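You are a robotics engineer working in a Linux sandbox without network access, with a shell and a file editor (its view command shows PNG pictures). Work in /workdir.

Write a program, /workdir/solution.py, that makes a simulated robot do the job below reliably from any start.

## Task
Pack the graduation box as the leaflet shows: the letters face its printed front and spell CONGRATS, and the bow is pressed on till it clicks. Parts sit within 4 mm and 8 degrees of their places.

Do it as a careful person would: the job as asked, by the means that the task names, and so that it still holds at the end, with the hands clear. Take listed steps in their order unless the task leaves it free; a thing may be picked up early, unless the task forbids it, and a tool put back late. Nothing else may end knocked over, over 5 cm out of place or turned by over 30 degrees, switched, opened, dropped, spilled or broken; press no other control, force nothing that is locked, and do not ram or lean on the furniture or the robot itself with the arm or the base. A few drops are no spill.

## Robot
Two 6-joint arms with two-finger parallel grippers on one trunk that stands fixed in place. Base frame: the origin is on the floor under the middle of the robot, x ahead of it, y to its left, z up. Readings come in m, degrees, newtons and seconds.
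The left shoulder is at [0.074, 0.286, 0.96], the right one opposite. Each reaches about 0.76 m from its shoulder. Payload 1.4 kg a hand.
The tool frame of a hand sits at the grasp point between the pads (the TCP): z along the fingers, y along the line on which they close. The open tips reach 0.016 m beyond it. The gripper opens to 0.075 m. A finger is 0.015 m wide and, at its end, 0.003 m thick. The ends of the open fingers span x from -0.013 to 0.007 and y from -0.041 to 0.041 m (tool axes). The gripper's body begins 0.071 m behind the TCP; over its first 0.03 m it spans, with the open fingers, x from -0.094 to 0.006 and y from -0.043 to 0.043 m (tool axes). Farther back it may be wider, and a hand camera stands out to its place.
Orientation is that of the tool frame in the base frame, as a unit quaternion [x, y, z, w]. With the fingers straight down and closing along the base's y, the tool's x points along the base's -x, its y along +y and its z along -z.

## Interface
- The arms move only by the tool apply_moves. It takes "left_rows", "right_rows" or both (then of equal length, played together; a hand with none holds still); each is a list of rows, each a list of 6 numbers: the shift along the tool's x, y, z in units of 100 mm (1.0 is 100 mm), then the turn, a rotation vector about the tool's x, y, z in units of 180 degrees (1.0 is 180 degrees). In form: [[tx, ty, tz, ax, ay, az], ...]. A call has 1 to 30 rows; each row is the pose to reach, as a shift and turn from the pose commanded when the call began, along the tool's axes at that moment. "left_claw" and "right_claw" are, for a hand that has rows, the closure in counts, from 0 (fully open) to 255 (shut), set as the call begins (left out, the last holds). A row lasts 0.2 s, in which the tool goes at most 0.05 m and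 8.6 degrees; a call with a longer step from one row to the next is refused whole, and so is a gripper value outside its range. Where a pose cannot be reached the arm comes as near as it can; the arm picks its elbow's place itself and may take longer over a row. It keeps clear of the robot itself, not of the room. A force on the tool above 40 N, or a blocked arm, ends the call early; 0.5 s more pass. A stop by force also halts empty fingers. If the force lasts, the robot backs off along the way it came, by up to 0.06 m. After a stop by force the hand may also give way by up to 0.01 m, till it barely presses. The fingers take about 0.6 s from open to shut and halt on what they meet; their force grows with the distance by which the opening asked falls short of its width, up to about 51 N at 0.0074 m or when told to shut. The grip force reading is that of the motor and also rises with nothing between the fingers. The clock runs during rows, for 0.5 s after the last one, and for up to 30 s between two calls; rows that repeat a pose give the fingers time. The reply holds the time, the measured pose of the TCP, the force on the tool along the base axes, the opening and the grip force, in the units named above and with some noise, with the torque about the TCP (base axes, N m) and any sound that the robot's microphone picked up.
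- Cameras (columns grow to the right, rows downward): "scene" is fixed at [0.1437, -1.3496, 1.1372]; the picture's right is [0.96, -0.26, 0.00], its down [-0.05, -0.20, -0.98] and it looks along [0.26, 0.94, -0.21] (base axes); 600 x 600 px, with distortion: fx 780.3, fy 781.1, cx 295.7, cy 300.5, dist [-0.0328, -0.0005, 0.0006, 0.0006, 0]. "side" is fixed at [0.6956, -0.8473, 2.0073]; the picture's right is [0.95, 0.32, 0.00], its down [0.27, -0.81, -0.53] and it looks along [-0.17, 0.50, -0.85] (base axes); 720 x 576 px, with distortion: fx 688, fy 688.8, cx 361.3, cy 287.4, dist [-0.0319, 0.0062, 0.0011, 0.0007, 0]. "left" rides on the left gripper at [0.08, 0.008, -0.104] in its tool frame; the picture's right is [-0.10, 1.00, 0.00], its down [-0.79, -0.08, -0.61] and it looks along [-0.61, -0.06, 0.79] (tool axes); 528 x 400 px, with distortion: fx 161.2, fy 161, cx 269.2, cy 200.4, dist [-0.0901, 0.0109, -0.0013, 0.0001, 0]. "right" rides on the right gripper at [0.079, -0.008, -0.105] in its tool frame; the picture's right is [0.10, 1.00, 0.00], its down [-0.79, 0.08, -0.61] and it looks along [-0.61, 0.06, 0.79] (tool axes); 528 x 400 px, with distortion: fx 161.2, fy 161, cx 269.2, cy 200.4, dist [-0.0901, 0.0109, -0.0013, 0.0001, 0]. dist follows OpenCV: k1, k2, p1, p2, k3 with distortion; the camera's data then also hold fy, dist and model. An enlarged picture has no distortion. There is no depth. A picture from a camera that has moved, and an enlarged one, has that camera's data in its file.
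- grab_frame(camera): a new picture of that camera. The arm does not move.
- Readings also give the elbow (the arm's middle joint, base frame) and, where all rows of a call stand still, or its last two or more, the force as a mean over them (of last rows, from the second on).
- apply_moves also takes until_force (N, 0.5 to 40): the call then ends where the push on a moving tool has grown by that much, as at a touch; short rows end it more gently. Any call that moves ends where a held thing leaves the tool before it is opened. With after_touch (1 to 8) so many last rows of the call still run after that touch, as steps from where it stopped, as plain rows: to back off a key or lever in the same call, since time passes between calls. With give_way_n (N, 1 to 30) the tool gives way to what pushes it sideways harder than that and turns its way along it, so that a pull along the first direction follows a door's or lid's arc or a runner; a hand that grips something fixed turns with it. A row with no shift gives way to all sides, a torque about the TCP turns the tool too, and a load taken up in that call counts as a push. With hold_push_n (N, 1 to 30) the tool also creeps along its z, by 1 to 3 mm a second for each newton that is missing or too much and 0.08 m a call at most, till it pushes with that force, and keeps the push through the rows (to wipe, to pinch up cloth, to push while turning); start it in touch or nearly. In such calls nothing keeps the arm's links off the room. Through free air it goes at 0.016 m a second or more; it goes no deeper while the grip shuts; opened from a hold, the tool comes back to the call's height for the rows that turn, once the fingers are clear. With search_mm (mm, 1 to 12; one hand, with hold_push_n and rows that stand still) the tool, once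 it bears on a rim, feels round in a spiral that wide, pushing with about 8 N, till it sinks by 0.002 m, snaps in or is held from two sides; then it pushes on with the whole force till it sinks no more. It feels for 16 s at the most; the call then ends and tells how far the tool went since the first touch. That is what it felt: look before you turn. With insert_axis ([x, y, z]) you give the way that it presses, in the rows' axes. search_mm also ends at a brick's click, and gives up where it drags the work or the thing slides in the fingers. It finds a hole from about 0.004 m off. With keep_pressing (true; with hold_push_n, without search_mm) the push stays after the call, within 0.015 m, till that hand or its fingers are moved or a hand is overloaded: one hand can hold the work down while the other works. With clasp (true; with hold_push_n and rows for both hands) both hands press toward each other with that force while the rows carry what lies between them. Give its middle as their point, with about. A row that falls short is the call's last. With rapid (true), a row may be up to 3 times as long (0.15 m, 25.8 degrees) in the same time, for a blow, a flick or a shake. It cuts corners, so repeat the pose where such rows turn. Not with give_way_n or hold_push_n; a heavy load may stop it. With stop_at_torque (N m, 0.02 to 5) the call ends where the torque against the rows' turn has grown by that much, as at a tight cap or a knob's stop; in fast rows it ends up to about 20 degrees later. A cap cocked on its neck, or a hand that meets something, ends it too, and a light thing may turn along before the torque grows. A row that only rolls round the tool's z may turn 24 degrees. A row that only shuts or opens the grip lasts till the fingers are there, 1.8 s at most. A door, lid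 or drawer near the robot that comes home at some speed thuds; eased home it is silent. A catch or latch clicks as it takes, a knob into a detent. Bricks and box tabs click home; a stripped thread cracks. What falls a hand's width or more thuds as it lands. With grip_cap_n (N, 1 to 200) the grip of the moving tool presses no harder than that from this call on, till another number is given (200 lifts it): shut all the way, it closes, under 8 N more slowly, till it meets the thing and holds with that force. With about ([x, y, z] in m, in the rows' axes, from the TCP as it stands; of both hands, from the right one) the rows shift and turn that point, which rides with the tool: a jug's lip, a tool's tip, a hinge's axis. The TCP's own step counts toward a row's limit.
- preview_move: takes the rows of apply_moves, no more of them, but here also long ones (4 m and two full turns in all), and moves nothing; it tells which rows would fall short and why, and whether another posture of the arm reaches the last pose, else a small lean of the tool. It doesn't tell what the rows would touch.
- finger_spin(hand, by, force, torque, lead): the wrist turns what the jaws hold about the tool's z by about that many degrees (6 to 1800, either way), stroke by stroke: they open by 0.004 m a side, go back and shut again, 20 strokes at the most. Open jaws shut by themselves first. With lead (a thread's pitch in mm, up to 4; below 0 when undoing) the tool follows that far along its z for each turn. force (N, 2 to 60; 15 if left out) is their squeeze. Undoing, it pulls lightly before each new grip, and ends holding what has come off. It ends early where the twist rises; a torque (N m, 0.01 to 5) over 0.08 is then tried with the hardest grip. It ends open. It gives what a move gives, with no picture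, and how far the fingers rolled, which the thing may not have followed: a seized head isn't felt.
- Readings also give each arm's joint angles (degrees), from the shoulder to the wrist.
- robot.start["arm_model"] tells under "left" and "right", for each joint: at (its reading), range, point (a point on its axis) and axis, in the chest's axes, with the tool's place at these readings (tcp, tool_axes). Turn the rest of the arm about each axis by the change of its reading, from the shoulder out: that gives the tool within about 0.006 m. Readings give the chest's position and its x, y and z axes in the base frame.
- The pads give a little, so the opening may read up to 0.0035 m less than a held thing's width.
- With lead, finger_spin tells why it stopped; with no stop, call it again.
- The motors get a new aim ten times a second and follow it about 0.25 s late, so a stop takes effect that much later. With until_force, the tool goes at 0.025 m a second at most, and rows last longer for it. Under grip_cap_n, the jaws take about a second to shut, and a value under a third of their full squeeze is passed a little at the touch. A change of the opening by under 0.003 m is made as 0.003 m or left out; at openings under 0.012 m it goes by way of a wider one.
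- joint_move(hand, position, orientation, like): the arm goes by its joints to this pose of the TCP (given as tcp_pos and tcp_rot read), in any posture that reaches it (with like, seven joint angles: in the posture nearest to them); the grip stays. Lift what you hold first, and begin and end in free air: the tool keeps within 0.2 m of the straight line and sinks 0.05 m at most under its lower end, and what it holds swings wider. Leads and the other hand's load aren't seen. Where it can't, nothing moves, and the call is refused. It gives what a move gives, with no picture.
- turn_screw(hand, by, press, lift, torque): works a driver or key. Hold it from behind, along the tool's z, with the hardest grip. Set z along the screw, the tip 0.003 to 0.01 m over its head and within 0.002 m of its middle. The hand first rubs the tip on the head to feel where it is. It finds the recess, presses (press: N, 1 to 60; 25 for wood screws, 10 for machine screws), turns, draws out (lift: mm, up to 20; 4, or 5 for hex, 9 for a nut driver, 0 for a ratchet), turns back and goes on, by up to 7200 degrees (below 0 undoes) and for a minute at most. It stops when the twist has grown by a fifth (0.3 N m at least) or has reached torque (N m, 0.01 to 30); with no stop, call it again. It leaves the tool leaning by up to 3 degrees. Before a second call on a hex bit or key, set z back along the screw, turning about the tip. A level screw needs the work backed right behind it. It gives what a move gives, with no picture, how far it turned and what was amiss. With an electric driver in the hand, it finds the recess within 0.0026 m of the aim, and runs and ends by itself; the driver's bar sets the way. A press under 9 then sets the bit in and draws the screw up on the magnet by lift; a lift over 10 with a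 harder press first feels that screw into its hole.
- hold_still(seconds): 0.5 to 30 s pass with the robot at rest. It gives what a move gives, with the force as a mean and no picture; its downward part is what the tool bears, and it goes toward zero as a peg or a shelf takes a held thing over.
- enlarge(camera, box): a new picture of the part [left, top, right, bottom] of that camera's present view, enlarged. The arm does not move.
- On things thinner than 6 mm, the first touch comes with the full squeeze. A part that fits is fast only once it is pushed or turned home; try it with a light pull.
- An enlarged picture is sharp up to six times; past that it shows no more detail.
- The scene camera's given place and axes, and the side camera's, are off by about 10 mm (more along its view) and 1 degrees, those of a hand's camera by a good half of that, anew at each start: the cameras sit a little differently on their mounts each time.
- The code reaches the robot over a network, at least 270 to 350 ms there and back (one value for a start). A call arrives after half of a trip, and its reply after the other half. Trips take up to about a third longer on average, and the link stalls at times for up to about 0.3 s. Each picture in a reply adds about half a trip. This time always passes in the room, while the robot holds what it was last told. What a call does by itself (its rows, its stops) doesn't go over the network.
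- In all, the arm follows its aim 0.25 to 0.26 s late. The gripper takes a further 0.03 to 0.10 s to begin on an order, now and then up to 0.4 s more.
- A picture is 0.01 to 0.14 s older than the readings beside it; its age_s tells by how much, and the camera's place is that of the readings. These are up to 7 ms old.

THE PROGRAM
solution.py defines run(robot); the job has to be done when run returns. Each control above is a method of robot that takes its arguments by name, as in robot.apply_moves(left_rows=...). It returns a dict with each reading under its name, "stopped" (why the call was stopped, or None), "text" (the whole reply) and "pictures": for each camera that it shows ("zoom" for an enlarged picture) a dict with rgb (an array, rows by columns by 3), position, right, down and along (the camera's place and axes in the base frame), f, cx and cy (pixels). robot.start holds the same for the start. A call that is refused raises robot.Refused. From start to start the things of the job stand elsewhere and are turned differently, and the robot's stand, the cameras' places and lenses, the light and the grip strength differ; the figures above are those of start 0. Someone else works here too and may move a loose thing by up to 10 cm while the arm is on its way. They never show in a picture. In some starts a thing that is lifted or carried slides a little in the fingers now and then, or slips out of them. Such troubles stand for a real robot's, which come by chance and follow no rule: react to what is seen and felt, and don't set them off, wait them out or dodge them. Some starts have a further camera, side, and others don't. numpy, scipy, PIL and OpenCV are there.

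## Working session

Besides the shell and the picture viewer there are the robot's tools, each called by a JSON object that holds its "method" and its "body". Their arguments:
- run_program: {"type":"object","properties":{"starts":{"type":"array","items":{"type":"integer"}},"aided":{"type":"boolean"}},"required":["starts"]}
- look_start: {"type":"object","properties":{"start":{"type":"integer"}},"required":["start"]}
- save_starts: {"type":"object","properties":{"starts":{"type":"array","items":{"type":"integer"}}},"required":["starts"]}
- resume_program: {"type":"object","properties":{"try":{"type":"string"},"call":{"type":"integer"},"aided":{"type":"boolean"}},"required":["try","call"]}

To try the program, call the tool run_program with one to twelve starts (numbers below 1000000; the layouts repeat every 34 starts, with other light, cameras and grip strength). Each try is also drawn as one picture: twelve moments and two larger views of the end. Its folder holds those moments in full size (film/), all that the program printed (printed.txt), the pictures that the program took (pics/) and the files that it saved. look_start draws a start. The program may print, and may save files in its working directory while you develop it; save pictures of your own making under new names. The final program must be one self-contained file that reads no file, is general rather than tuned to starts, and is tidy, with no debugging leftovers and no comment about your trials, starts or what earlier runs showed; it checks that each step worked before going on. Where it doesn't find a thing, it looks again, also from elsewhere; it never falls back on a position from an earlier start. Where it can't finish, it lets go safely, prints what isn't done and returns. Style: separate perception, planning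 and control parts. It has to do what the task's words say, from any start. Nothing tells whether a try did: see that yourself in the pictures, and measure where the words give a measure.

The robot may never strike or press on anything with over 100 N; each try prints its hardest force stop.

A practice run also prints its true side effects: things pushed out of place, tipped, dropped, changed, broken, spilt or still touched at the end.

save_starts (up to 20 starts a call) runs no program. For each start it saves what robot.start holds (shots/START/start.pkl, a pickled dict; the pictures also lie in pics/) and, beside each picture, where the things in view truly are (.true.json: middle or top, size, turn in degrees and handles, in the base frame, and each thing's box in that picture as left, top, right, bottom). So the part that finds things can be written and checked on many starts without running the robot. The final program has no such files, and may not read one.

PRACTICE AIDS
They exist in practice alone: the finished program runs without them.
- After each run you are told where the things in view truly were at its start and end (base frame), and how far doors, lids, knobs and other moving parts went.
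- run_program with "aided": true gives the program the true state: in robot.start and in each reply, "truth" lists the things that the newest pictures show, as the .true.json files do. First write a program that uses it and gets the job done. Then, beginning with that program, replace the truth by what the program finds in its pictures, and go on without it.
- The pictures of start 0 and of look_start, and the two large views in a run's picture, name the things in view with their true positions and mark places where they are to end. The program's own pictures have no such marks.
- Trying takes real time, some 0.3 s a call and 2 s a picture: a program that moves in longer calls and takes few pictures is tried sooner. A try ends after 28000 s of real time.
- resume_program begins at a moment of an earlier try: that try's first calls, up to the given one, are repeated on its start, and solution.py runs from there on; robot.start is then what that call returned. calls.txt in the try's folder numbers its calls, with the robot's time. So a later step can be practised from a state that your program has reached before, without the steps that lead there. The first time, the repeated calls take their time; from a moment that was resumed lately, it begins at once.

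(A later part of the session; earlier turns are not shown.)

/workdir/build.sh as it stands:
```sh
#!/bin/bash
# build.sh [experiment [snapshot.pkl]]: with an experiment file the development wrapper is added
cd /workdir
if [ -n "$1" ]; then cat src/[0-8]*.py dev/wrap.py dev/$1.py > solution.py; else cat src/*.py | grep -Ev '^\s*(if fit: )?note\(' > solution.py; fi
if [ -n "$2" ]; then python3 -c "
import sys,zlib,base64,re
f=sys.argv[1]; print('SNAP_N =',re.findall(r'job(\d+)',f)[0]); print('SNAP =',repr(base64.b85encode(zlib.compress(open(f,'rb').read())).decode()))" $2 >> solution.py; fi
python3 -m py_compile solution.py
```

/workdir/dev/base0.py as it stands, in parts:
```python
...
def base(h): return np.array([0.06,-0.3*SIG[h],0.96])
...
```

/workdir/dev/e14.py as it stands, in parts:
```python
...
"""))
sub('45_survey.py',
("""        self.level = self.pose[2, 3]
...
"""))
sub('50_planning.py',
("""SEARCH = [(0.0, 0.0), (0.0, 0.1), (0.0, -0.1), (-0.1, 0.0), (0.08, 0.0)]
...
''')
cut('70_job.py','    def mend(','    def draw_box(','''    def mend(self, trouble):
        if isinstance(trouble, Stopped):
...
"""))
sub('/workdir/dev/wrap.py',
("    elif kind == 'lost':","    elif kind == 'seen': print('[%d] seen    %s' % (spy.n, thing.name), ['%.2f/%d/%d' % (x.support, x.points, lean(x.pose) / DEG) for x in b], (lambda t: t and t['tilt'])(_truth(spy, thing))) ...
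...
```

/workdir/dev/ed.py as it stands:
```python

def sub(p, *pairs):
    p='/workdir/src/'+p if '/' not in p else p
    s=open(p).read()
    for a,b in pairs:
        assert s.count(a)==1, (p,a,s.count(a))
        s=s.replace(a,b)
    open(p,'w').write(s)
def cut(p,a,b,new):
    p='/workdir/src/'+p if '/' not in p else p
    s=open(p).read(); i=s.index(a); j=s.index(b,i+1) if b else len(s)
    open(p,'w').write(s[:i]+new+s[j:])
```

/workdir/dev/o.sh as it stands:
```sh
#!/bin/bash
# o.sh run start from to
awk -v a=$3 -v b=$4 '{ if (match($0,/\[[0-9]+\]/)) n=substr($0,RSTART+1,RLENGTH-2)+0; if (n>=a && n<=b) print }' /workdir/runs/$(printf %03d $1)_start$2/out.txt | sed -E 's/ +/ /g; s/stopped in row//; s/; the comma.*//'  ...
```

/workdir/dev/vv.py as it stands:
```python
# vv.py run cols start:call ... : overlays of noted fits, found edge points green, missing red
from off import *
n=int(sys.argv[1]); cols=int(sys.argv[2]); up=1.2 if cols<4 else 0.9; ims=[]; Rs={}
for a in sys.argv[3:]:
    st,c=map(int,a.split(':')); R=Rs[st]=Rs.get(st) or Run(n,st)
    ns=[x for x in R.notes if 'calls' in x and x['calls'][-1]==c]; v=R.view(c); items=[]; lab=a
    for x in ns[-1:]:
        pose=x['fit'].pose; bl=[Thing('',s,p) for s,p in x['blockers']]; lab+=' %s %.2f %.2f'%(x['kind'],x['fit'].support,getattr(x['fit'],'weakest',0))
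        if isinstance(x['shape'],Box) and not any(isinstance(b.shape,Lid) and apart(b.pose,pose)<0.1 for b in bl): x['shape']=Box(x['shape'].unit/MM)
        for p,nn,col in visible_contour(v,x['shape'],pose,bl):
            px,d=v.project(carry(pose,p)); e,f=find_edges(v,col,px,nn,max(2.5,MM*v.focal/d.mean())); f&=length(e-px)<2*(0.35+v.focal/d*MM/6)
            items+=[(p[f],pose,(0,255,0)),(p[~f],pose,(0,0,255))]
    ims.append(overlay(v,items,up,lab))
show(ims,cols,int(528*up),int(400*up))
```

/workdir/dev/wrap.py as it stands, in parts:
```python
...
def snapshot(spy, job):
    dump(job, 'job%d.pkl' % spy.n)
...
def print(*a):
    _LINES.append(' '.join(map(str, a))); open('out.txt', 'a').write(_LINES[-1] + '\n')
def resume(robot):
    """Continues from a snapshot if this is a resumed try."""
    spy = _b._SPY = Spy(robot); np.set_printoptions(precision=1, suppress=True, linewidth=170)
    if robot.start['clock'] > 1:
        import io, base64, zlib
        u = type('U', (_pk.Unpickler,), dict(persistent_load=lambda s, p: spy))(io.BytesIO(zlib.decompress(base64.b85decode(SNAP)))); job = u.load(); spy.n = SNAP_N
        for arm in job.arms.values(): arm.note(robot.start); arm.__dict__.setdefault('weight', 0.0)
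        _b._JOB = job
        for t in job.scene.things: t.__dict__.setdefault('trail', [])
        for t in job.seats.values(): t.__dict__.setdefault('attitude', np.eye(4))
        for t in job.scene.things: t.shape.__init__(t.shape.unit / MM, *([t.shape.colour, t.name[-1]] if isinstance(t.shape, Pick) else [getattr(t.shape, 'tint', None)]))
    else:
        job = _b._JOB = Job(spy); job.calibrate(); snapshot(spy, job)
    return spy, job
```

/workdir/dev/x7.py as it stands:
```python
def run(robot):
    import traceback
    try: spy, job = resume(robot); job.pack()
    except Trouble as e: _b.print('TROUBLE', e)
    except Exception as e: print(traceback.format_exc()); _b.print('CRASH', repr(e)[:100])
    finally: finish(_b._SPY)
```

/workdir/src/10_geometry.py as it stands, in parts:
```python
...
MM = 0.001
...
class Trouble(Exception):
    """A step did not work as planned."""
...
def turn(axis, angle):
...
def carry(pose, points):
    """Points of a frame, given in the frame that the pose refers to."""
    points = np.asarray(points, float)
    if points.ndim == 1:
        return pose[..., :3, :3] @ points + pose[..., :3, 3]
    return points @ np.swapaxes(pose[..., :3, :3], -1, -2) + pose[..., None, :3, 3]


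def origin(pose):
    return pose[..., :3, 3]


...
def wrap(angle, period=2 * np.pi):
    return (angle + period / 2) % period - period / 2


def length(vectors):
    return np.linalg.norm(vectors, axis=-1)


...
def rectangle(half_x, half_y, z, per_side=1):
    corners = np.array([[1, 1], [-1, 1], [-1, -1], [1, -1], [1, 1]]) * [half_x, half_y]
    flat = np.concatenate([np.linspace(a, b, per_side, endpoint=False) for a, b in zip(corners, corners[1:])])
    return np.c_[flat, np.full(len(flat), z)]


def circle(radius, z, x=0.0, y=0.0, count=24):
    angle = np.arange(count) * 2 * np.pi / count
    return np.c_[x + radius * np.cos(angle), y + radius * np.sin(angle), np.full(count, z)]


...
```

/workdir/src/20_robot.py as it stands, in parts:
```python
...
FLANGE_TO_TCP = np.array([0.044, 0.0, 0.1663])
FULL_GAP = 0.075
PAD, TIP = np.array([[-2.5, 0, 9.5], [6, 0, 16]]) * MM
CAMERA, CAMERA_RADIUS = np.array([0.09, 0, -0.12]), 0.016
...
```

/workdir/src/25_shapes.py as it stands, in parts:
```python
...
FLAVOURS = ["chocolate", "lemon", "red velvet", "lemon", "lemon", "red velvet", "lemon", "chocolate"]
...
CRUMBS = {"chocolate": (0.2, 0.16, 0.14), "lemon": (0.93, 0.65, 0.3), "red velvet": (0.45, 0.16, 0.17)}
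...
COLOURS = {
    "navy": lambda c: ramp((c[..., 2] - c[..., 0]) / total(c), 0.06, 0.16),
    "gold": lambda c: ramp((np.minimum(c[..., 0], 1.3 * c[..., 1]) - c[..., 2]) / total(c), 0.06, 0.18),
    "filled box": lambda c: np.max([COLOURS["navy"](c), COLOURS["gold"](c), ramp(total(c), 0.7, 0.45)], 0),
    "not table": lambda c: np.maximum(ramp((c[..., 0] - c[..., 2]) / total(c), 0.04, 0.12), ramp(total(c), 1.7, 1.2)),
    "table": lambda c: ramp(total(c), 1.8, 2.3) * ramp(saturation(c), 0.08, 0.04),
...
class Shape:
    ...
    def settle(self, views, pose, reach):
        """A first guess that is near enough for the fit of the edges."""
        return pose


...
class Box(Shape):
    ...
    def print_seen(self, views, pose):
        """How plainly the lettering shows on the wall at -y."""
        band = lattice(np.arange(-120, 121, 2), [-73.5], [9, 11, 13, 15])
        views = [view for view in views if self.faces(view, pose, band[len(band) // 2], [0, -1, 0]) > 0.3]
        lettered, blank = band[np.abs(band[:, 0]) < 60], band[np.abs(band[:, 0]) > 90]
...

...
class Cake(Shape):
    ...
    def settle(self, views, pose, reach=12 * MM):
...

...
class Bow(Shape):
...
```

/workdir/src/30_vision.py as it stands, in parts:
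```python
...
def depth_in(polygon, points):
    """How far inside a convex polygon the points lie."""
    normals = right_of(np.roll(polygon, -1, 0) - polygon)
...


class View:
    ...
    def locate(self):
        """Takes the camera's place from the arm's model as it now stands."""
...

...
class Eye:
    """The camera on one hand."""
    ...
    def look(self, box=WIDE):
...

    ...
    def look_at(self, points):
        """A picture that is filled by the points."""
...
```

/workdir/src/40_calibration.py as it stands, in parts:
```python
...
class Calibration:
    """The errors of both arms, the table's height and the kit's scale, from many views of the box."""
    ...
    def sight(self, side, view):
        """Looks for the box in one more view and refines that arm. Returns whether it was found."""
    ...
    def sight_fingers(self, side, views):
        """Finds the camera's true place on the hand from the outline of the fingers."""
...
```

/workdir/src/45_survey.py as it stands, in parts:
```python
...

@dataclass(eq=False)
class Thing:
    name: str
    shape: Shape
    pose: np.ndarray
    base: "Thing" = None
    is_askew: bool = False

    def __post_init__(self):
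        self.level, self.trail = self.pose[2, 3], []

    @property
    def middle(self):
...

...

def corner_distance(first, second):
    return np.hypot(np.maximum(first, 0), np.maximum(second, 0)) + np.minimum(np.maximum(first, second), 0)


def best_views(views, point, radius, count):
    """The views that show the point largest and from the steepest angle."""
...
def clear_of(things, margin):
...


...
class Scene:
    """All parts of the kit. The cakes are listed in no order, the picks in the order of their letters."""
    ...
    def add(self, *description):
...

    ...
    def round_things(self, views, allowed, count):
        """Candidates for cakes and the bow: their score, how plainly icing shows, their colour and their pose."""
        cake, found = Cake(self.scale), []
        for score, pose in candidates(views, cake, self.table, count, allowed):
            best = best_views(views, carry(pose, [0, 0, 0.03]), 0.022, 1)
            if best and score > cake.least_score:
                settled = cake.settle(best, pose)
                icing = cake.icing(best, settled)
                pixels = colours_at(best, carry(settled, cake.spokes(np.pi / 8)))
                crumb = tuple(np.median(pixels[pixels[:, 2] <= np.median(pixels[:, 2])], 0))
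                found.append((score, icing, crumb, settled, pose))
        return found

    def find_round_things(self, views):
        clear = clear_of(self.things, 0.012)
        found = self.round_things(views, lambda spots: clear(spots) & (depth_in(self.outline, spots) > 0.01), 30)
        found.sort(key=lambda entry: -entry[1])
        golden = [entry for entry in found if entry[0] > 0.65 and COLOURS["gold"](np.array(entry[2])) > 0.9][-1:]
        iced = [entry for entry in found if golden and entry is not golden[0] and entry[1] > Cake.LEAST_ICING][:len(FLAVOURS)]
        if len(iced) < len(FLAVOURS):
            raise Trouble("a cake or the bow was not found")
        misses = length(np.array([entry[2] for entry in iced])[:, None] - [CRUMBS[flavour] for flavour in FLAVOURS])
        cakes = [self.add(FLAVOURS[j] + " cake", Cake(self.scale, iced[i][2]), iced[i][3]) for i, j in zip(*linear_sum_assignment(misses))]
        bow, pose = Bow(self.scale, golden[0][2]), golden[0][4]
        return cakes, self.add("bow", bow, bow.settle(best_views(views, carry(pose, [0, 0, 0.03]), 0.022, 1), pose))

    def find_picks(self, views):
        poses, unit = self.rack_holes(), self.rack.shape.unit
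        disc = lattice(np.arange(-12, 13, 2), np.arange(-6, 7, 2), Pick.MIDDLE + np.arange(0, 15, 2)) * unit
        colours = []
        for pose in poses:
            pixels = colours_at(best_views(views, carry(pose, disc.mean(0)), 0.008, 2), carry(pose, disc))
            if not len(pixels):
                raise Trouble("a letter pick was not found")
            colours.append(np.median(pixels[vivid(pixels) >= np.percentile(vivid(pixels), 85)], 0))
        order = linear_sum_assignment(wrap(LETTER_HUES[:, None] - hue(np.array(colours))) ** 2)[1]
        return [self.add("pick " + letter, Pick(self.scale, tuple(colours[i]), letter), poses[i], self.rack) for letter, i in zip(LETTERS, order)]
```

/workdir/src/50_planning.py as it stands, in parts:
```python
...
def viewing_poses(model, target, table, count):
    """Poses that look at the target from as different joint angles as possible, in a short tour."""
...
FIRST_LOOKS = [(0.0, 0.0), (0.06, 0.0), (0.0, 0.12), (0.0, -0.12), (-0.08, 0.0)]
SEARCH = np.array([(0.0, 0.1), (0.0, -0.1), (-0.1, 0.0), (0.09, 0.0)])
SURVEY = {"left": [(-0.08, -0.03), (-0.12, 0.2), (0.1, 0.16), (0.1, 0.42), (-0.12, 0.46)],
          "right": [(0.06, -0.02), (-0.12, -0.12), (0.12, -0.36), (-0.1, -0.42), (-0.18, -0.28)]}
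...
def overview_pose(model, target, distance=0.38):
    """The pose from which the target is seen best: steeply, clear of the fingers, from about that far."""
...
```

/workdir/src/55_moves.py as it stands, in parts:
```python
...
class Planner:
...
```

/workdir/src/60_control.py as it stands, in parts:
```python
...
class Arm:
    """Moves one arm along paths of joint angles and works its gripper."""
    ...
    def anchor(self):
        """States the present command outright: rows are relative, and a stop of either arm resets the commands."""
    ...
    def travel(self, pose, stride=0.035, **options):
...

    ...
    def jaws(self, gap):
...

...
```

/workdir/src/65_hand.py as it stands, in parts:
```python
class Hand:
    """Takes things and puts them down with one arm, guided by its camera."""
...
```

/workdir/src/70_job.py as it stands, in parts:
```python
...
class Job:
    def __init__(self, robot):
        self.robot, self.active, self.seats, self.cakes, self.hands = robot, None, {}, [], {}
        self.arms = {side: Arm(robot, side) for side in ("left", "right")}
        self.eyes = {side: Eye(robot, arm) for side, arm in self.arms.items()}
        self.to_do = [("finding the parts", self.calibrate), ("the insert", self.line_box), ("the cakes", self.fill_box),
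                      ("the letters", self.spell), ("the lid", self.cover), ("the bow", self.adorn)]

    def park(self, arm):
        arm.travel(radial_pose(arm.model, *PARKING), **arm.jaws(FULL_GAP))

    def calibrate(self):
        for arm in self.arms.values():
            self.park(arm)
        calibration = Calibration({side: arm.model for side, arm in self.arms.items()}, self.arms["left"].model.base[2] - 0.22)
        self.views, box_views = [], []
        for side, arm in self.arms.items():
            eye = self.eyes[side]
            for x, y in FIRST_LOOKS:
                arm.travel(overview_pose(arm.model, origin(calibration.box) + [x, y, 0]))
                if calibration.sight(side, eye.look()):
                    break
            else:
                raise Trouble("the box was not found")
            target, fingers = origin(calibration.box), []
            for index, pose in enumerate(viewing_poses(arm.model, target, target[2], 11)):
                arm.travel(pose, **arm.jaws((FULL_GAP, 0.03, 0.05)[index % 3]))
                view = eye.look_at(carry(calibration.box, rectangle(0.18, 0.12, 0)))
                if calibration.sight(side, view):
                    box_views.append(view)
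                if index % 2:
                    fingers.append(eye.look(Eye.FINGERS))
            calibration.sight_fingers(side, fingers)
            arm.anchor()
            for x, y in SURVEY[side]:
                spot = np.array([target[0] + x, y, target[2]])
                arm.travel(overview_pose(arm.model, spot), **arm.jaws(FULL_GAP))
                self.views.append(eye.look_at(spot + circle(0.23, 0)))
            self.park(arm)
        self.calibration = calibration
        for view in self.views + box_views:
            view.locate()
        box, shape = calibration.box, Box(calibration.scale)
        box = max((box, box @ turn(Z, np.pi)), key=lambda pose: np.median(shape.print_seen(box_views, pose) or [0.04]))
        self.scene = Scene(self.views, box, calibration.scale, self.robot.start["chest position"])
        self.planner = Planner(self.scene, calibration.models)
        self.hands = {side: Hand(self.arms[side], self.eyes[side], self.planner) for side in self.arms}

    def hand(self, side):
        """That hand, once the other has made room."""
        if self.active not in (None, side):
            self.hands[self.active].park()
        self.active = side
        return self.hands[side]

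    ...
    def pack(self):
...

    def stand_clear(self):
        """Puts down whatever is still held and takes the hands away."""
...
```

View /workdir/dev/g.png

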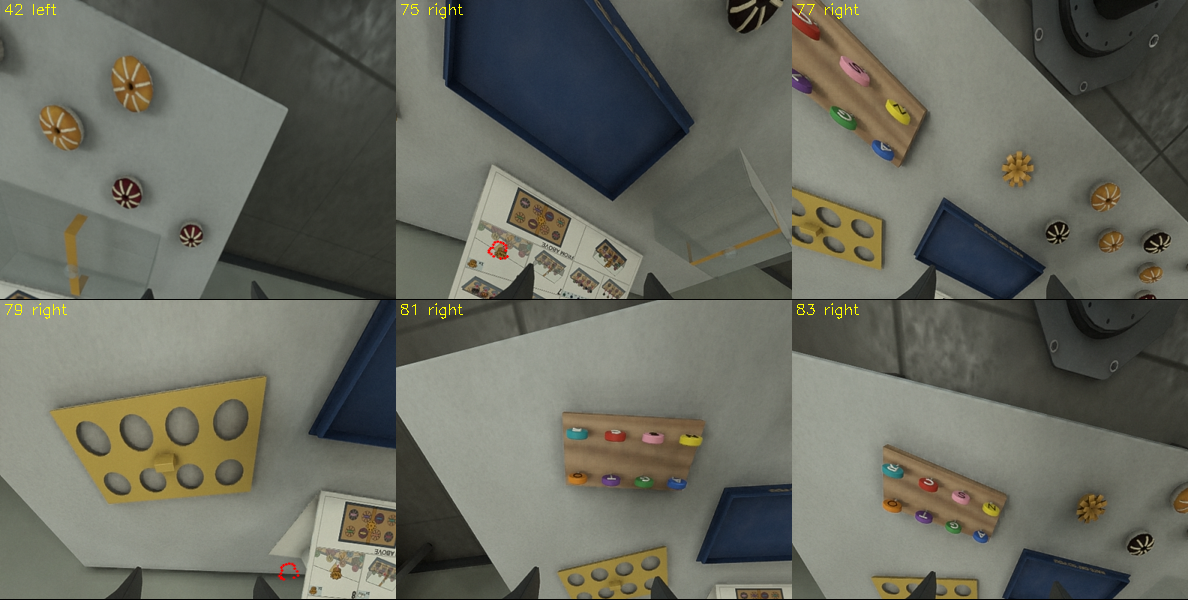

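```bash
cd /workdir/dev && python3 - <<'E'
from ed import *
cut('45_survey.py','    def find_round_things','        misses = length(',
'''    def find_round_things(self, views):
        def allowed(spots):
            behind_leaflet = spots[:, 0] > self.leaflet.pose[0, 3] + 0.05
            return clear_of(self.things, 0.012)(spots) & (depth_in(self.outline, spots) > 0.01) & ~behind_leaflet

        found = sorted(self.round_things(views, allowed, 30), key=lambda entry: -entry.icing)
        golden = max((entry for entry in found if entry.score > 0.65 and COLOURS["gold"](np.array(entry.tint)) > 0.9),
                     key=lambda entry: entry.score - 4 * entry.icing, default=None)
        iced = [entry for entry in found if entry is not golden and entry.icing > Cake.LEAST_ICING][:len(FLAVOURS)]
        if not golden or len(iced) < len(FLAVOURS):
            raise Trouble("a cake or the bow was not found")
''')
cut('45_survey.py','        misses = length(np.array([entry[2]','    def find_picks',
'''        misses = length(np.array([entry.tint for entry in iced])[:, None] - [CRUMBS[flavour] for flavour in FLAVOURS])
        cakes = [self.add(FLAVOURS[j] + " cake", Cake(self.scale, iced[i].tint), iced[i].as_cake)
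                 for i, j in zip(*linear_sum_assignment(misses))]
        bow, best = Bow(self.scale, golden.tint), best_views(views, carry(golden.pose, [0, 0, 0.03]), 0.022, 1)
        return cakes, self.add("bow", bow, bow.settle(best, golden.pose))

''')
sub('45_survey.py',('''        """Candidates for cakes and the bow: their score, how plainly icing shows, their colour and their pose."""
''',''),('found.append((score, icing, crumb, settled, pose))','found.append(RoundThing(score, icing, crumb, pose, settled))'),
('''def corner_distance(''','''@dataclass(eq=False)
class RoundThing:
    """A candidate for a cake or the bow: how plainly it and its icing show, its colour, and its pose."""

    score: float
    icing: float
    tint: tuple
    pose: np.ndarray
    as_cake: np.ndarray


def corner_distance('''))
cut('70_job.py','    def calibrate(self):','    def hand(self, side)',
'''    def calibrate(self):
        """Looks at the box from many sides with each hand, which tells how the arms and their cameras truly stand."""
        for arm in self.arms.values():
            self.park(arm)
        calibration = self.calibration
        for side, arm in self.arms.items():
            eye = self.eyes[side]
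            for x, y in FIRST_LOOKS:
                arm.travel(overview_pose(arm.model, origin(calibration.box) + [x, y, 0]))
                if calibration.sight(side, eye.look()):
                    break
            else:
                raise Trouble("the box was not found")
            target, fingers = origin(calibration.box), []
            for index, pose in enumerate(viewing_poses(arm.model, target, target[2], 11)):
                arm.travel(pose, **arm.jaws((FULL_GAP, 0.03, 0.05)[index % 3]))
                view = eye.look_at(carry(calibration.box, rectangle(0.18, 0.12, 0)))
                if calibration.sight(side, view):
                    self.box_views.append(view)
                if index % 2:
                    fingers.append(eye.look(Eye.FINGERS))
            calibration.sight_fingers(side, fingers)
            arm.anchor()
            self.look_about(side)

    def look_about(self, side, offset=(0, 0)):
        arm, box = self.arms[side], origin(self.calibration.box)
        for x, y in np.add(SURVEY[side], offset):
            spot = np.array([box[0] + x, y, box[2]])
            arm.travel(overview_pose(arm.model, spot), **arm.jaws(FULL_GAP))
            self.views.append(self.eyes[side].look_at(spot + circle(0.23, 0)))
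        self.park(arm)

    def read_scene(self):
        for view in self.views + self.box_views:
            view.locate()
        box, scale = self.calibration.box, self.calibration.scale
        box = max((box, box @ turn(Z, np.pi)), key=lambda pose: np.median(Box(scale).print_seen(self.box_views, pose) or [0.04]))
        return Scene(self.views, box, scale, self.robot.start["chest position"])

    def survey(self):
        """Finds all parts, looking again from other places as long as one is missing."""
        for offset in SECOND_LOOKS + [None]:
            try:
                self.scene = self.read_scene()
                break
            except Trouble:
                if offset is None:
                    raise
            self.views = []
            for side in self.arms:
                self.look_about(side, offset)
        self.planner = Planner(self.scene, self.calibration.models)
        self.hands = {side: Hand(self.arms[side], self.eyes[side], self.planner) for side in self.arms}

''')
cut('70_job.py','        self.robot, self.active, self.seats','    def park(',
'''        self.robot, self.scene, self.planner, self.active = robot, None, None, None
        self.views, self.box_views, self.cakes, self.hands, self.seats = [], [], [], {}, {}
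        self.arms = {side: Arm(robot, side) for side in ("left", "right")}
        self.eyes = {side: Eye(robot, arm) for side, arm in self.arms.items()}
        self.calibration = Calibration({side: arm.model for side, arm in self.arms.items()}, self.arms["left"].model.base[2] - 0.22)
        self.to_do = [("finding the box", self.calibrate), ("finding the parts", self.survey), ("the insert", self.line_box),
                      ("the cakes", self.fill_box), ("the letters", self.spell), ("the lid", self.cover), ("the bow", self.adorn)]

''')
sub('50_planning.py',('SEARCH = ','SECOND_LOOKS = [(0.06, 0.07), (0.03, -0.07), (-0.05, 0.0)]\nSEARCH = '))
sub('/workdir/dev/wrap.py',("job.calibrate(); snapshot(spy, job)","job.calibrate(); job.survey(); del job.to_do[:2]; snapshot(spy, job)"))
sub('/workdir/dev/x7.py',("job.pack()","job.pack(); job.stand_clear(); _b.print('DONE')"))
E
cat t56.py | head -30; cd ..; ./build.sh x7; cat src/40_calibration.py | sed -n 1,110p
```

```text
# redo the survey offline from a run's views
from off import *
def survey_views(R):
    calls=[c for c in sorted(R.views)]; L={e[0]:e for e in R.log}; an=[e[0] for e in R.log if e[1]=='joint_move'][:2]
    cs=[c for a in an for c in [c for c in calls if c>a][:5]]
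    vs=[R.view(c) for c in cs]
    for v in vs: v.locate()
    return vs,[t for t in L[cs[-1]][3]['truth'] if 'box' in t['name']][0]
if __name__=='__main__':
    R=Run(int(sys.argv[1]),int(sys.argv[2])); vs,t=survey_views(R); sc=t['size'][1]/.278 if t['size'][1]>.2 else t['size'][0]/.278
    S=object.__new__(Scene)
    try: S.__init__(vs,upright(*t['centre'][:2],t['foot_top_z'][0],t['yaw']*DEG),sc,[0,0,.96])
    except Trouble as e: print(e)
    for th in S.things: print(th.name,origin(th.pose),heading(th.pose)/DEG)
    clear=clear_of(S.things[:5],.012)
    for e in S.round_things(vs,lambda s:clear(s)&(depth_in(S.outline,s)>.01),30): print('%.2f %.2f'%e[:2],e[2],origin(e[3]))


# ======================================================================================
# Perception: calibration of both arms on the box
# ======================================================================================

class Calibration:
    """The errors of both arms, the table's height and the kit's scale, from many views of the box."""

    # Joint offsets, sag, camera mount, drift, backlash and tilt of the shoulder, as in Kinematics.
    USUAL = np.r_[np.zeros(6), [0.035 * DEG] * 2, np.zeros(10), -0.5 * DEG, 0, Kinematics.BACKLASH, [-0.22 * DEG] * 2]
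    SPREAD = np.r_[np.array([0.4, 0.4, 0.5, 3.5, 2.5, 2.5, 0.03, 0.03]) * DEG, [7 * MM] * 3, [0.5 * DEG] * 3,
                   [0.03] * 3, [0.5 * DEG] * 3, 0.2 * Kinematics.BACKLASH, [0.2 * DEG] * 2]
    SLACK = np.r_[[0.6 * MM] * 3, [0.12 * DEG] * 3]
    MIDDLE = np.array([0, 25, 80, 70, 90, 0]) * DEG

    def __init__(self, models, table):
        self.models = models
        self.mounts = {side: model.mount for side, model in models.items()}
        self.sights = {side: [] for side in models}
        self.errors = {side: np.zeros(len(self.SPREAD)) for side in models}
        self.first_table = table
        self.fingers_seen = dict.fromkeys(models, False)
        self.kit = np.array([0.5, 0, table, 0, 0.97])

    @property
    def box(self):
        return upright(*self.kit[:4])

    @property
    def scale(self):
        return self.kit[4]

    def guesses(self, side, view):
        """Where the box may be; an arm without any sight yet may be far off."""
        if self.sights[side]:
            yield self.box
            return
        for table in self.kit[2] + np.array([0, 0.03, -0.03]):
            yield alike(candidates([view], Box(self.scale), table)[0][1], self.box)

    def sight(self, side, view):
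        """Looks for the box in one more view and refines that arm. Returns whether it was found."""
        reaches = np.array([40, 30, 25, 20, 14, 9, 5, 3, 2, 1]) * MM
        fit = max((fit_shape([view], Box(self.scale), guess, [0.03] * 3 + [5 * DEG] * 3, reaches)
                   for guess in self.guesses(side, view)), key=lambda fit: fit.support)
        if fit.support < (0.7 if self.sights[side] else 0.85) or fit.points < 40:
            return False
        first_arm = not any(sights for other, sights in self.sights.items() if other != side)
        if first_arm and not self.sights[side]:
            self.kit[[0, 1, 3]] = *origin(fit.pose)[:2], heading(fit.pose)
        lever = inverse(fit.pose) @ view.hand
        stretched = ramp(view.joints[2], 45 * DEG, 25 * DEG)
        slack = unscrew(lever @ screw(np.diag(self.SLACK * (1 + stretched))) @ inverse(lever))
        covariance = np.linalg.inv(fit.information + np.eye(6)) + slack.T @ slack
        seen = inverse(view.pose) @ fit.pose
        seen[:3, 3] /= self.scale
        self.sights[side].append((view.joints, view.lag, seen, np.linalg.cholesky(np.linalg.inv(covariance)).T))
        self.refine([side], first_arm, 8)
        return True

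    def sight_fingers(self, side, views):
        """Finds the camera's true place on the hand from the outline of the fingers."""
        model = self.models[side]
        for view in views:
            view.pose = model.camera_in_hand
        reaches = np.array([14, 10, 7, 5, 3, 2, 1, 1]) * MM
        fit = fit_shape(views, Fingers(), np.eye(4), [8 * MM] * 3 + [0.5 * DEG] * 3, reaches)
        self.fingers_seen[side] = fit.support > 0.5
        model.camera_in_hand = inverse(fit.pose) @ model.camera_in_hand if self.fingers_seen[side] else model.mount
        self.refine([other for other, sights in self.sights.items() if sights])

    def refine(self, sides, with_kit=True, rounds=30):
        """Fits from the present values and afresh; near a stretched elbow the fit has false minima."""
        def misses(values, least_bend):
            if with_kit:
                self.kit = values[-5:].copy()
            self.errors.update(zip(sides, values[:len(sides) * len(self.SPREAD)].reshape(len(sides), -1).copy()))
            usual = [(self.kit[2] - self.first_table) / 0.05, (self.scale - 0.97) / 0.05]
            return np.concatenate([usual] + [self.apply(side, least_bend) for side in sides])

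        def solve(values, least_bend=0.0):
            return least_squares(misses, values, loss="soft_l1", f_scale=2, x_scale=steps, max_nfev=rounds, args=[least_bend])

        errors, kit = np.concatenate([self.errors[side] for side in sides]), self.kit[:5 * with_kit]
        steps = np.r_[np.ones(len(errors)), np.full(len(kit), 0.01)]
        results = solve(np.r_[errors, kit]), solve(solve(np.r_[0 * errors, kit], 50 * DEG).x)
        misses(min(results, key=lambda result: result.cost).x, 0.0)

    def apply(self, side, least_bend):
        """Puts the errors into the arm's model. Returns how badly they fit, in standard deviations."""
        model = self.models[side]
        values = self.USUAL + self.errors[side] * self.SPREAD
        model.offsets, model.flex, mount, model.drift, model.backlash, tilt = np.split(values, [6, 8, 14, 20, 26])
        model.mount = self.mounts[side] @ screw(mount)
        model.stance = shift(*model.base) @ turn(X, model.sign * tilt[0]) @ turn(Y, tilt[1]) @ shift(*-model.base)
        astray = origin(model.camera(self.MIDDLE) @ inverse(model.mount)) - origin(model.forward(self.MIDDLE))
        used = [sight[0][2] > least_bend for sight in self.sights[side]]
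        loose = origin(model.mount @ inverse(model.camera_in_hand)) * self.fingers_seen[side]
        return np.r_[self.errors[side], astray / (6 * MM), loose / (1.5 * MM), self.misfit(side)[used].ravel()]

    def misfit(self, side):
        model = self.models[side]
        joints, lags, seen, weights = map(np.array, zip(*self.sights[side]))
        expected = inverse(model.camera(joints + model.play(lags))) @ self.box
        expected[:, :3, 3] /= self.scale
        return np.einsum("nij,nj->ni", weights, unscrew(inverse(seen) @ expected))
```

```bash
cd /workdir/dev && python3 - <<'E'
from ed import *
sub('70_job.py',("            self.views = []\n",""))
E
cat > t106.py <<'E'
from t100 import *
for st,f in sorted(best.items()):
    n=int(f[14:17]); s=int(f.split('start')[1].split('/')[0])
    R,V,cal=survey(n,s); sc=R.job.scene
    S=Scene(V,sc.box.pose,sc.scale,[0,0,.96])
    print(st,'%.0f'%max(min(length(c.middle-o.middle)/MM for o in sc.cakes if o.name==c.name) for c in S.cakes),'%.0f'%(length(S.bow.middle-sc.bow.middle)/MM),'leaf x %.2f cake x %.2f'%(S.leaflet.pose[0,3],max(c.middle[0] for c in S.cakes)),end=' | ')
E
python3 t106.py; cd ..; ./build.sh x7
```

```text
0 0 0 leaf x 0.74 cake x 0.67 | 1 0 0 leaf x 0.72 cake x 0.64 | 2 0 0 leaf x 0.83 cake x 0.60 | 3 0 0 leaf x 0.76 cake x 0.69 | 4 0 0 leaf x 0.73 cake x 0.63 | 5 0 0 leaf x 0.82 cake x 0.75 | 6 0 0 leaf x 0.76 cake x 0.60 | 7 0 0 leaf x 0.80 cake x 0.47 | 8 0 568 leaf x 0.76 cake x 0.52 | 9 0 0 leaf x 0.83 cake x 0.73 | 10 0 0 leaf x 0.77 cake x 0.63 | 11 0 0 leaf x 0.75 cake x 0.50 | 12 0 0 leaf x 0.66 cake x 0.56 | 13 0 0 leaf x 0.64 cake x 0.57 | 14 0 0 leaf x 0.69 cake x 0.55 | 15 0 0 leaf x 0.78 cake x 0.72 | 16 0 0 leaf x 0.72 cake x 0.44 | 
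```

```bash
cd /workdir/dev && python3 - <<'E'
from ed import *
sub('45_survey.py',("""            behind_leaflet = spots[:, 0] > self.leaflet.pose[0, 3] + 0.05
""",""),("& ~behind_leaflet","& (spots[:, 0] < FARTHEST)"))
sub('20_robot.py',("FULL_GAP = 0.075\n","FULL_GAP, FARTHEST = 0.075, 0.83\n"))
E
cd ..; ./build.sh x7
```

```text
(no output)
```

{"method": "run_program", "body": {"starts": [9,15,2,14], "aided": true}}

```text
start 9: the program ran to its end; ended at 654 s after 350 calls; force stops 0; side effects: none; picture: runs/064_start9/film.png
truly, at the start (base frame, m): graduation gift box middle [0.588, 0.105, 0.744], turned -88.0 degrees; card insert middle [0.752, -0.272, 0.749], turned -59.0 degrees; chocolate bite cake middle [0.511, 0.412, 0.751], turned -68.0 degrees; lemon bite cake middle [0.485, 0.504, 0.751], turned 177.0 degrees; red velvet bite cake middle [0.736, 0.09, 0.751], turned -50.0 degrees; lemon bite cake middle [0.471, 0.572, 0.751], turned 12.0 degrees; lemon bite cake middle [0.396, 0.487, 0.751], turned 121.0 degrees; red velvet bite cake middle [0.626, 0.309, 0.751], turned -30.0 degrees; lemon bite cake middle [0.477, 0.306, 0.751], turned -171.0 degrees; chocolate bite cake middle [0.406, 0.28, 0.751], turned -22.0 degrees; red letter pick middle [0.452, -0.206, 0.763], turned -107.0 degrees; orange letter pick middle [0.488, -0.271, 0.763], turned -107.0 degrees; yellow letter pick middle [0.481, -0.108, 0.763], turned -107.0 degrees; green letter pick middle [0.518, -0.172, 0.763], turned -107.0 degrees; teal letter pick middle [0.437, -0.256, 0.763], turned -107.0 degrees; blue letter pick middle [0.532, -0.123, 0.763], turned -107.0 degrees
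truly, at the end (base frame, m): graduation gift box middle [0.526, 0.106, 0.744], turned -59.0 degrees; card insert middle [0.525, 0.106, 0.753], turned -59.0 degrees; chocolate bite cake middle [0.511, 0.412, 0.751], turned -68.0 degrees; lemon bite cake middle [0.602, 0.045, 0.755], turned 129.0 degrees; red velvet bite cake middle [0.736, 0.09, 0.751], turned -50.0 degrees; lemon bite cake middle [0.538, 0.151, 0.755], turned -82.0 degrees; lemon bite cake middle [0.396, 0.487, 0.751], turned 121.0 degrees; red velvet bite cake middle [0.571, 0.097, 0.755], turned -51.0 degrees; lemon bite cake middle [0.447, 0.167, 0.755], turned -171.0 degrees; chocolate bite cake middle [0.506, 0.202, 0.755], turned -37.0 degrees; red letter pick middle [0.451, -0.207, 0.763], turned -107.0 degrees; orange letter pick middle [0.488, -0.271, 0.763], turned -107.0 degrees; yellow letter pick middle [0.48, -0.108, 0.763], turned -107.0 degrees; green letter pick middle [0.517, -0.172, 0.763], turned -106.0 degrees; teal letter pick middle [0.437, -0.256, 0.763], turned -107.0 degrees; blue letter pick middle [0.532, -0.123, 0.763], turned -107.0 degrees
[115] lost box; [258] the held thing left th; TROUBLE the red velvet cake is out of reach

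start 15: the program ran to its end; ended at 1555 s after 937 calls; force stops 0; side effects: none; picture: runs/064_start15/film.png
truly, at the start (base frame, m): graduation gift box middle [0.586, 0.038, 0.746], turned -88.0 degrees; card insert middle [0.778, -0.282, 0.751], turned -6.0 degrees; chocolate bite cake middle [0.388, 0.257, 0.753], turned -68.0 degrees; lemon bite cake middle [0.447, 0.129, 0.753], turned -11.0 degrees; red velvet bite cake middle [0.365, 0.447, 0.753], turned -167.0 degrees; lemon bite cake middle [0.469, 0.244, 0.753], turned -55.0 degrees; lemon bite cake middle [0.397, 0.351, 0.753], turned -156.0 degrees; red velvet bite cake middle [0.471, 0.402, 0.753], turned 146.0 degrees; lemon bite cake middle [0.718, 0.11, 0.753], turned 128.0 degrees; chocolate bite cake middle [0.422, 0.035, 0.753], turned -172.0 degrees; red letter pick middle [0.475, -0.329, 0.765], turned -103.0 degrees; orange letter pick middle [0.514, -0.388, 0.765], turned -103.0 degrees; yellow letter pick middle [0.497, -0.233, 0.765], turned -103.0 degrees; green letter pick middle [0.536, -0.293, 0.765], turned -103.0 degrees; teal letter pick middle [0.464, -0.377, 0.765], turned -103.0 degrees; blue letter pick middle [0.547, -0.245, 0.765], turned -103.0 degrees
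truly, at the end (base frame, m): graduation gift box middle [0.492, -0.021, 0.746], turned -77.0 degrees; card insert middle [0.492, -0.02, 0.754], turned 102.0 degrees; chocolate bite cake middle [0.479, -0.114, 0.757], turned -99.0 degrees; lemon bite cake middle [0.542, -0.1, 0.757], turned -21.0 degrees; red velvet bite cake middle [0.53, -0.042, 0.757], turned 125.0 degrees; lemon bite cake middle [0.441, 0.06, 0.757], turned -100.0 degrees; lemon bite cake middle [0.517, 0.015, 0.757], turned -145.0 degrees; red velvet bite cake middle [0.454, 0.001, 0.757], turned 77.0 degrees; lemon bite cake middle [0.468, -0.056, 0.757], turned 172.0 degrees; chocolate bite cake middle [0.504, 0.072, 0.757], turned 169.0 degrees; red letter pick middle [0.505, 0.073, 0.783], turned -78.0 degrees; orange letter pick middle [0.517, 0.014, 0.783], turned -78.0 degrees; yellow letter pick middle [0.529, -0.042, 0.782], turned -77.0 degrees; green letter pick middle [0.542, -0.101, 0.783], turned -78.0 degrees; teal letter pick middle [0.441, 0.059, 0.783], turned -78.0 degrees; blue letter pick middle [0.453, 0.0, 0.783], turned -78.0 degrees
[94] the held thing left th; [251] the held thing left th; [282] the held thing left th; [313] the held thing left th; [355] the held thing left th; [418] the held thing left th; [449] the held thing left th; [480] the held thing left th; [521] lost chocolate cake; [932] snap']; DONE

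start 2: the program ran to its end; ended at 1442 s after 868 calls; force stops 0; side effects: none; picture: runs/064_start2/film.png
truly, at the start (base frame, m): graduation gift box middle [0.634, -0.003, 0.75], turned 73.0 degrees; card insert middle [0.733, -0.425, 0.754], turned 22.0 degrees; chocolate bite cake middle [0.527, 0.239, 0.757], turned 108.0 degrees; lemon bite cake middle [0.444, 0.358, 0.757], turned 125.0 degrees; red velvet bite cake middle [0.41, 0.181, 0.757], turned -19.0 degrees; lemon bite cake middle [0.44, 0.253, 0.757], turned 87.0 degrees; lemon bite cake middle [0.596, 0.327, 0.757], turned 127.0 degrees; red velvet bite cake middle [0.602, 0.469, 0.757], turned 39.0 degrees; lemon bite cake middle [0.479, 0.073, 0.757], turned -180.0 degrees; chocolate bite cake middle [0.468, 0.435, 0.757], turned 133.0 degrees; red letter pick middle [0.429, -0.283, 0.768], turned -96.0 degrees; orange letter pick middle [0.474, -0.338, 0.768], turned -96.0 degrees; yellow letter pick middle [0.44, -0.186, 0.768], turned -96.0 degrees; green letter pick middle [0.485, -0.241, 0.768], turned -96.0 degrees; teal letter pick middle [0.423, -0.332, 0.768], turned -96.0 degrees; blue letter pick middle [0.49, -0.192, 0.768], turned -96.0 degrees
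truly, at the end (base frame, m): graduation gift box middle [0.475, -0.002, 0.75], turned 93.0 degrees; card insert middle [0.475, -0.001, 0.758], turned 93.0 degrees; chocolate bite cake middle [0.502, 0.088, 0.761], turned 70.0 degrees; lemon bite cake middle [0.44, 0.086, 0.761], turned 69.0 degrees; red velvet bite cake middle [0.441, 0.027, 0.761], turned -65.0 degrees; lemon bite cake middle [0.506, 0.03, 0.761], turned 96.0 degrees; lemon bite cake middle [0.51, -0.088, 0.761], turned 70.0 degrees; red velvet bite cake middle [0.508, -0.028, 0.761], turned -20.0 degrees; lemon bite cake middle [0.443, -0.033, 0.761], turned -158.0 degrees; chocolate bite cake middle [0.447, -0.09, 0.761], turned 71.0 degrees; red letter pick middle [0.448, -0.091, 0.786], turned -87.0 degrees; orange letter pick middle [0.445, -0.032, 0.786], turned -88.0 degrees; yellow letter pick middle [0.44, 0.027, 0.786], turned -88.0 degrees; green letter pick middle [0.441, 0.085, 0.786], turned -87.0 degrees; teal letter pick middle [0.511, -0.087, 0.786], turned -87.0 degrees; blue letter pick middle [0.509, -0.028, 0.786], turned -87.0 degrees
[189] the held thing left th; [411] the held thing left th; [863] snap']; DONE

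start 14: the program ran to its end; ended at 1796 s after 1087 calls; force stops 0; side effects: grad lid is still touched; picture: runs/064_start14/film.png
truly, at the start (base frame, m): graduation gift box middle [0.543, -0.024, 0.751], turned -93.0 degrees; card insert middle [0.727, -0.397, 0.756], turned -22.0 degrees; chocolate bite cake middle [0.554, 0.35, 0.758], turned 71.0 degrees; lemon bite cake middle [0.405, 0.376, 0.758], turned 9.0 degrees; red velvet bite cake middle [0.394, 0.128, 0.758], turned -142.0 degrees; lemon bite cake middle [0.5, 0.265, 0.758], turned -178.0 degrees; lemon bite cake middle [0.55, 0.433, 0.758], turned -88.0 degrees; red velvet bite cake middle [0.405, 0.227, 0.758], turned -50.0 degrees; lemon bite cake middle [0.454, 0.459, 0.758], turned -169.0 degrees; chocolate bite cake middle [0.4, 0.054, 0.758], turned -24.0 degrees; red letter pick middle [0.39, -0.331, 0.77], turned -77.0 degrees; orange letter pick middle [0.452, -0.367, 0.77], turned -77.0 degrees; yellow letter pick middle [0.367, -0.234, 0.77], turned -77.0 degrees; green letter pick middle [0.429, -0.271, 0.77], turned -77.0 degrees; teal letter pick middle [0.402, -0.379, 0.77], turned -77.0 degrees; blue letter pick middle [0.418, -0.222, 0.77], turned -77.0 degrees
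truly, at the end (base frame, m): graduation gift box middle [0.543, -0.023, 0.751], turned -93.0 degrees; card insert middle [0.543, -0.023, 0.759], turned 87.0 degrees; chocolate bite cake middle [0.579, 0.066, 0.762], turned 21.0 degrees; lemon bite cake middle [0.508, -0.05, 0.762], turned -55.0 degrees; red velvet bite cake middle [0.572, -0.053, 0.762], turned 143.0 degrees; lemon bite cake middle [0.516, 0.067, 0.762], turned 111.0 degrees; lemon bite cake middle [0.577, 0.006, 0.762], turned -119.0 degrees; red velvet bite cake middle [0.512, 0.009, 0.762], turned -69.0 degrees; lemon bite cake middle [0.57, -0.113, 0.762], turned 106.0 degrees; chocolate bite cake middle [0.507, -0.11, 0.762], turned -25.0 degrees; red letter pick middle [0.58, 0.064, 0.788], turned -92.0 degrees; orange letter pick middle [0.577, 0.006, 0.788], turned -94.0 degrees; yellow letter pick middle [0.574, -0.053, 0.788], turned -92.0 degrees; green letter pick middle [0.571, -0.112, 0.788], turned -93.0 degrees; teal letter pick middle [0.515, 0.068, 0.788], turned -92.0 degrees; blue letter pick middle [0.511, 0.01, 0.788], turned -92.0 degrees
[238] the held thing left th; [298] lost lemon cake; [347] the held thing left th; [378] the held thing left th; [421] the held thing left th; [570] lost lemon cake; [961] lost lid; [975] lost lid; [989] lost lid; [1003] lost lid; [1017] lost lid; [1031] lost lid; [1045] lost lid; [1059] lost lid; [1073] lost lid; TROUBLE a step kept failing
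```

```bash
cd /workdir/dev && python3 chk.py 64; ./o.sh 64 14 945 992 118; python3 vv.py 64 3 14:957 14:959 14:961
```

```text
start2 calls 868 moves 21 fails ['149', '764'] True s 0.950 ins 1.0/0 cake 2.7/0 pick 2.8/1
start9 calls 350 moves 8 fails ['156'] False s 0.996 ins 1.0/0 cake 305.8/0 pick 424.2/48 BAD chocol 209.8/0/0,flavour,red ve 141.4/0/0
start14 calls 1087 moves 31 fails ['108'] False s 0.964 ins 0.2/0 cake 2.4/0 pick 2.0/1
start15 calls 937 moves 22 fails ['211'] True s 0.950 ins 1.4/0 cake 2.8/0 pick 2.0/1
[945] locate chocolate sup 0.90 n 166 d -0.1 -1.0 0.0 | -0.2 -0.1 0.1 | truth -0.3 -0.8 -1.5 yaw -21.8
[945] locate pick C sup 0.96 n 81 d -1.1 0.2 -0.0 | 0.1 1.9 -0.1 | truth -1.0 -1.0 -0.4 yaw -89.7
[945] stand pick C -0.2 0.5 yaw 0.9 truth 0.3 -0.1 tilt 5
[946] locate lemon cake sup 0.76 n 156 d -0.3 -0.7 0.0 | 0.0 0.1 0.4 | truth 0.2 0.1 -1.5 yaw -21.9
[946] locate pick O sup 0.87 n 120 d -0.1 -0.5 0.0 | -0.1 0.3 -1.7 | truth 0.2 -0.4 -1.5 yaw 89.8
[946] stand pick O -1.1 1.2 yaw -1.5 truth -1.0 -0.1 tilt 0
[947] locate red velvet sup 0.86 n 148 d -2.5 -1.9 -0.0 | 0.3 -0.3 -0.1 | truth 0.7 -0.4 -1.6 yaw -21.5
[947] locate pick N sup 0.93 n 118 d -0.2 1.7 0.6 | -1.0 4.8 -0.5 | truth 0.6 -0.6 -1.6 yaw 89.2
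[947] stand pick N -0.5 1.5 yaw -0.2 truth -1.4 -0.0 tilt 5
[948] locate lemon cake sup 0.76 n 150 d -2.1 -2.5 -0.0 | 0.1 -0.1 -0.9 | truth 0.2 -0.1 -1.5 yaw -21.7
[948] locate pick G sup 1.00 n 59 d 0.3 0.8 0.1 | -2.8 4.5 1.4 | truth 1.0 -0.8 -1.6 yaw -90.0
[948] stand pick G -0.1 1.6 yaw -0.3 truth -1.7 0.1 tilt 5
[949] locate lemon cake sup 0.71 n 165 d 2.6 -2.4 0.0 | -0.0 -0.1 1.0 | truth -0.5 -0.5 -1.5 yaw -22.3
[949] locate pick R sup 1.00 n 91 d -0.2 1.4 0.2 | -0.5 -3.3 -1.1 | truth -0.4 0.0 -1.0 yaw 89.8
[949] stand pick R -1.1 0.2 yaw 0.4 truth -0.3 -0.2 tilt 4
[950] locate red velvet sup 0.83 n 163 d 0.4 -0.5 0.0 | 0.2 -0.2 0.2 | truth -0.3 0.0 -1.5 yaw -22.3
[950] locate pick A sup 0.99 n 80 d 1.3 -0.1 0.0 | 0.5 -2.1 -0.2 | truth 0.0 -0.3 -1.4 yaw -89.3
[950] stand pick A -1.6 -0.7 yaw 1.4 truth -1.6 -1.1 tilt 2
[951] locate lemon cake sup 0.81 n 160 d 0.3 -0.3 -0.0 | 0.1 -0.1 0.8 | truth 0.3 0.3 -1.5 yaw -21.8
[951] locate pick T sup 0.99 n 69 d 0.1 -1.0 0.0 | -0.5 -0.0 -1.0
[951] stand pick T -1.4 -0.7 yaw 0.7 
[952] locate chocolate sup 0.89 n 160 d 0.2 -1.1 -0.0 | 0.1 -0.2 0.2 | truth 0.2 -0.2 -1.5 yaw -22.2
[952] locate pick S sup 0.87 n 61 d 1.2 -0.2 0.0 | -0.3 -1.9 -0.3
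[952] stand pick S 1.0 0.2 yaw 0.1 
== lid left tilt 62 cost 13.3 lean 0 hand 62 -> table lean 0
[955] locate lid sup 0.94 n 140 d -0.4 3.1 3.4 | 0.5 -0.3 0.9
[957] locate lid sup 0.91 n 128 d -1.9 -0.1 0.5 | 0.4 -0.4 0.3
[959] down lid err -0.4 0.7 0.7 | 0.0 0.2 0.0 gap 45.0 grip 0.1 F -0.6 0.9 0.3 J3 45
[961] locate lid sup 0.45 n 174 d 1.6 0.9 -2.2 | 0.2 -0.1 -2.1
[961] LOST lid
[966] again lid sup 0.97 n 80 d -4.4 0.4 2.0 | 0.1 -0.1 0.5
== lid left tilt 62 cost 13.4 lean 0 hand 62 -> table lean 0
[969] locate lid sup 1.00 n 125 d 0.3 1.8 1.7 | 0.6 -0.4 0.5
[971] locate lid sup 0.92 n 133 d -2.7 -0.0 0.3 | 0.4 -0.4 0.3
[973] down lid err 3.3 1.0 1.0 | -0.0 -0.4 -0.0 gap 45.0 grip 0.0 F -5.5 -0.5 1.6 J3 43
[975] locate lid sup 0.51 n 176 d 1.4 0.6 -2.8 | 0.0 -0.1 -1.6
[975] LOST lid
[980] again lid sup 0.96 n 78 d -0.6 0.3 2.5 | 0.1 -0.1 0.5
== lid left tilt 62 cost 13.7 lean 0 hand 62 -> table lean 0
[983] locate lid sup 0.96 n 134 d 0.1 1.3 1.0 | 0.6 -0.3 0.4
[985] locate lid sup 0.92 n 132 d -2.4 0.4 0.2 | 0.4 -0.4 0.2
[987] down lid err 0.9 0.9 1.8 | -0.0 -0.6 0.1 gap 45.0 grip 0.1 F 0.8 0.7 1.0 J3 44
[989] locate lid sup 0.49 n 176 d 1.1 0.4 -2.7 | 0.1 -0.2 -1.6
[989] LOST lidTraceback (most recent call last):
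  File "/workdir/dev/vv.py", line 6, in <module>
    ns=[x for x in R.notes if 'calls' in x and x['calls'][-1]==c]; v=R.view(c); items=[]; lab=a
                                                                     ~~~~~~^^^
  File "/workdir/dev/off.py", line 16, in view
    v=copy.copy(s.views[call]); v.raw=cv2.imread(s.files[call])
                ~~~~~~~^^^^^^
KeyError: 959
```

View /workdir/dev/g.png

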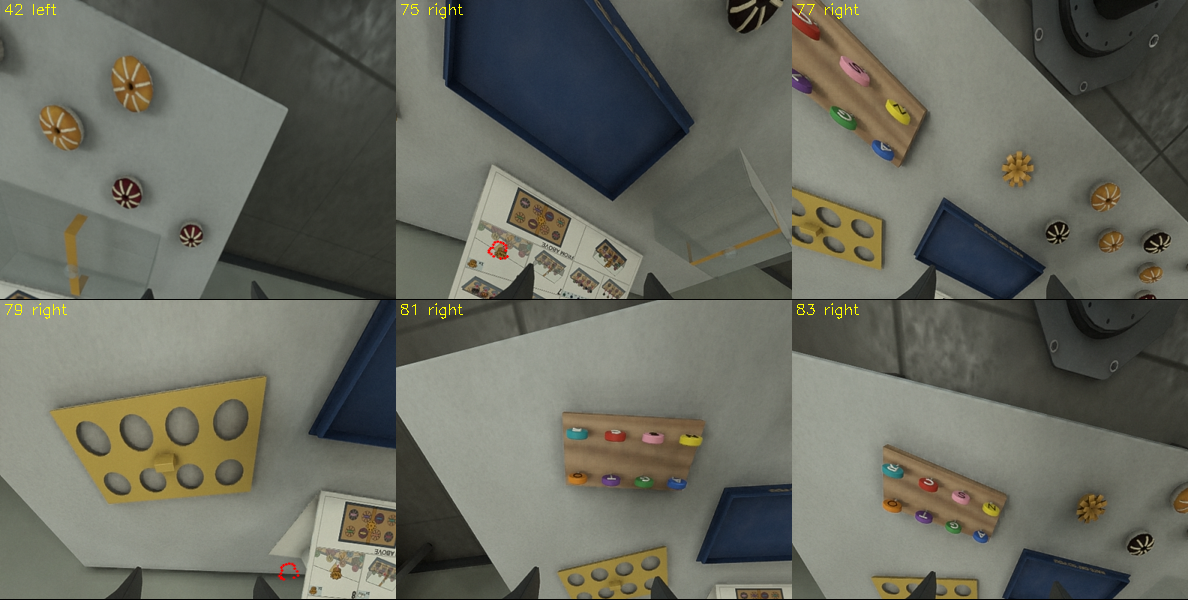

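```bash
cd /workdir/dev && python3 vv.py 64 2 14:957 14:961
```

```text
(no output)
```

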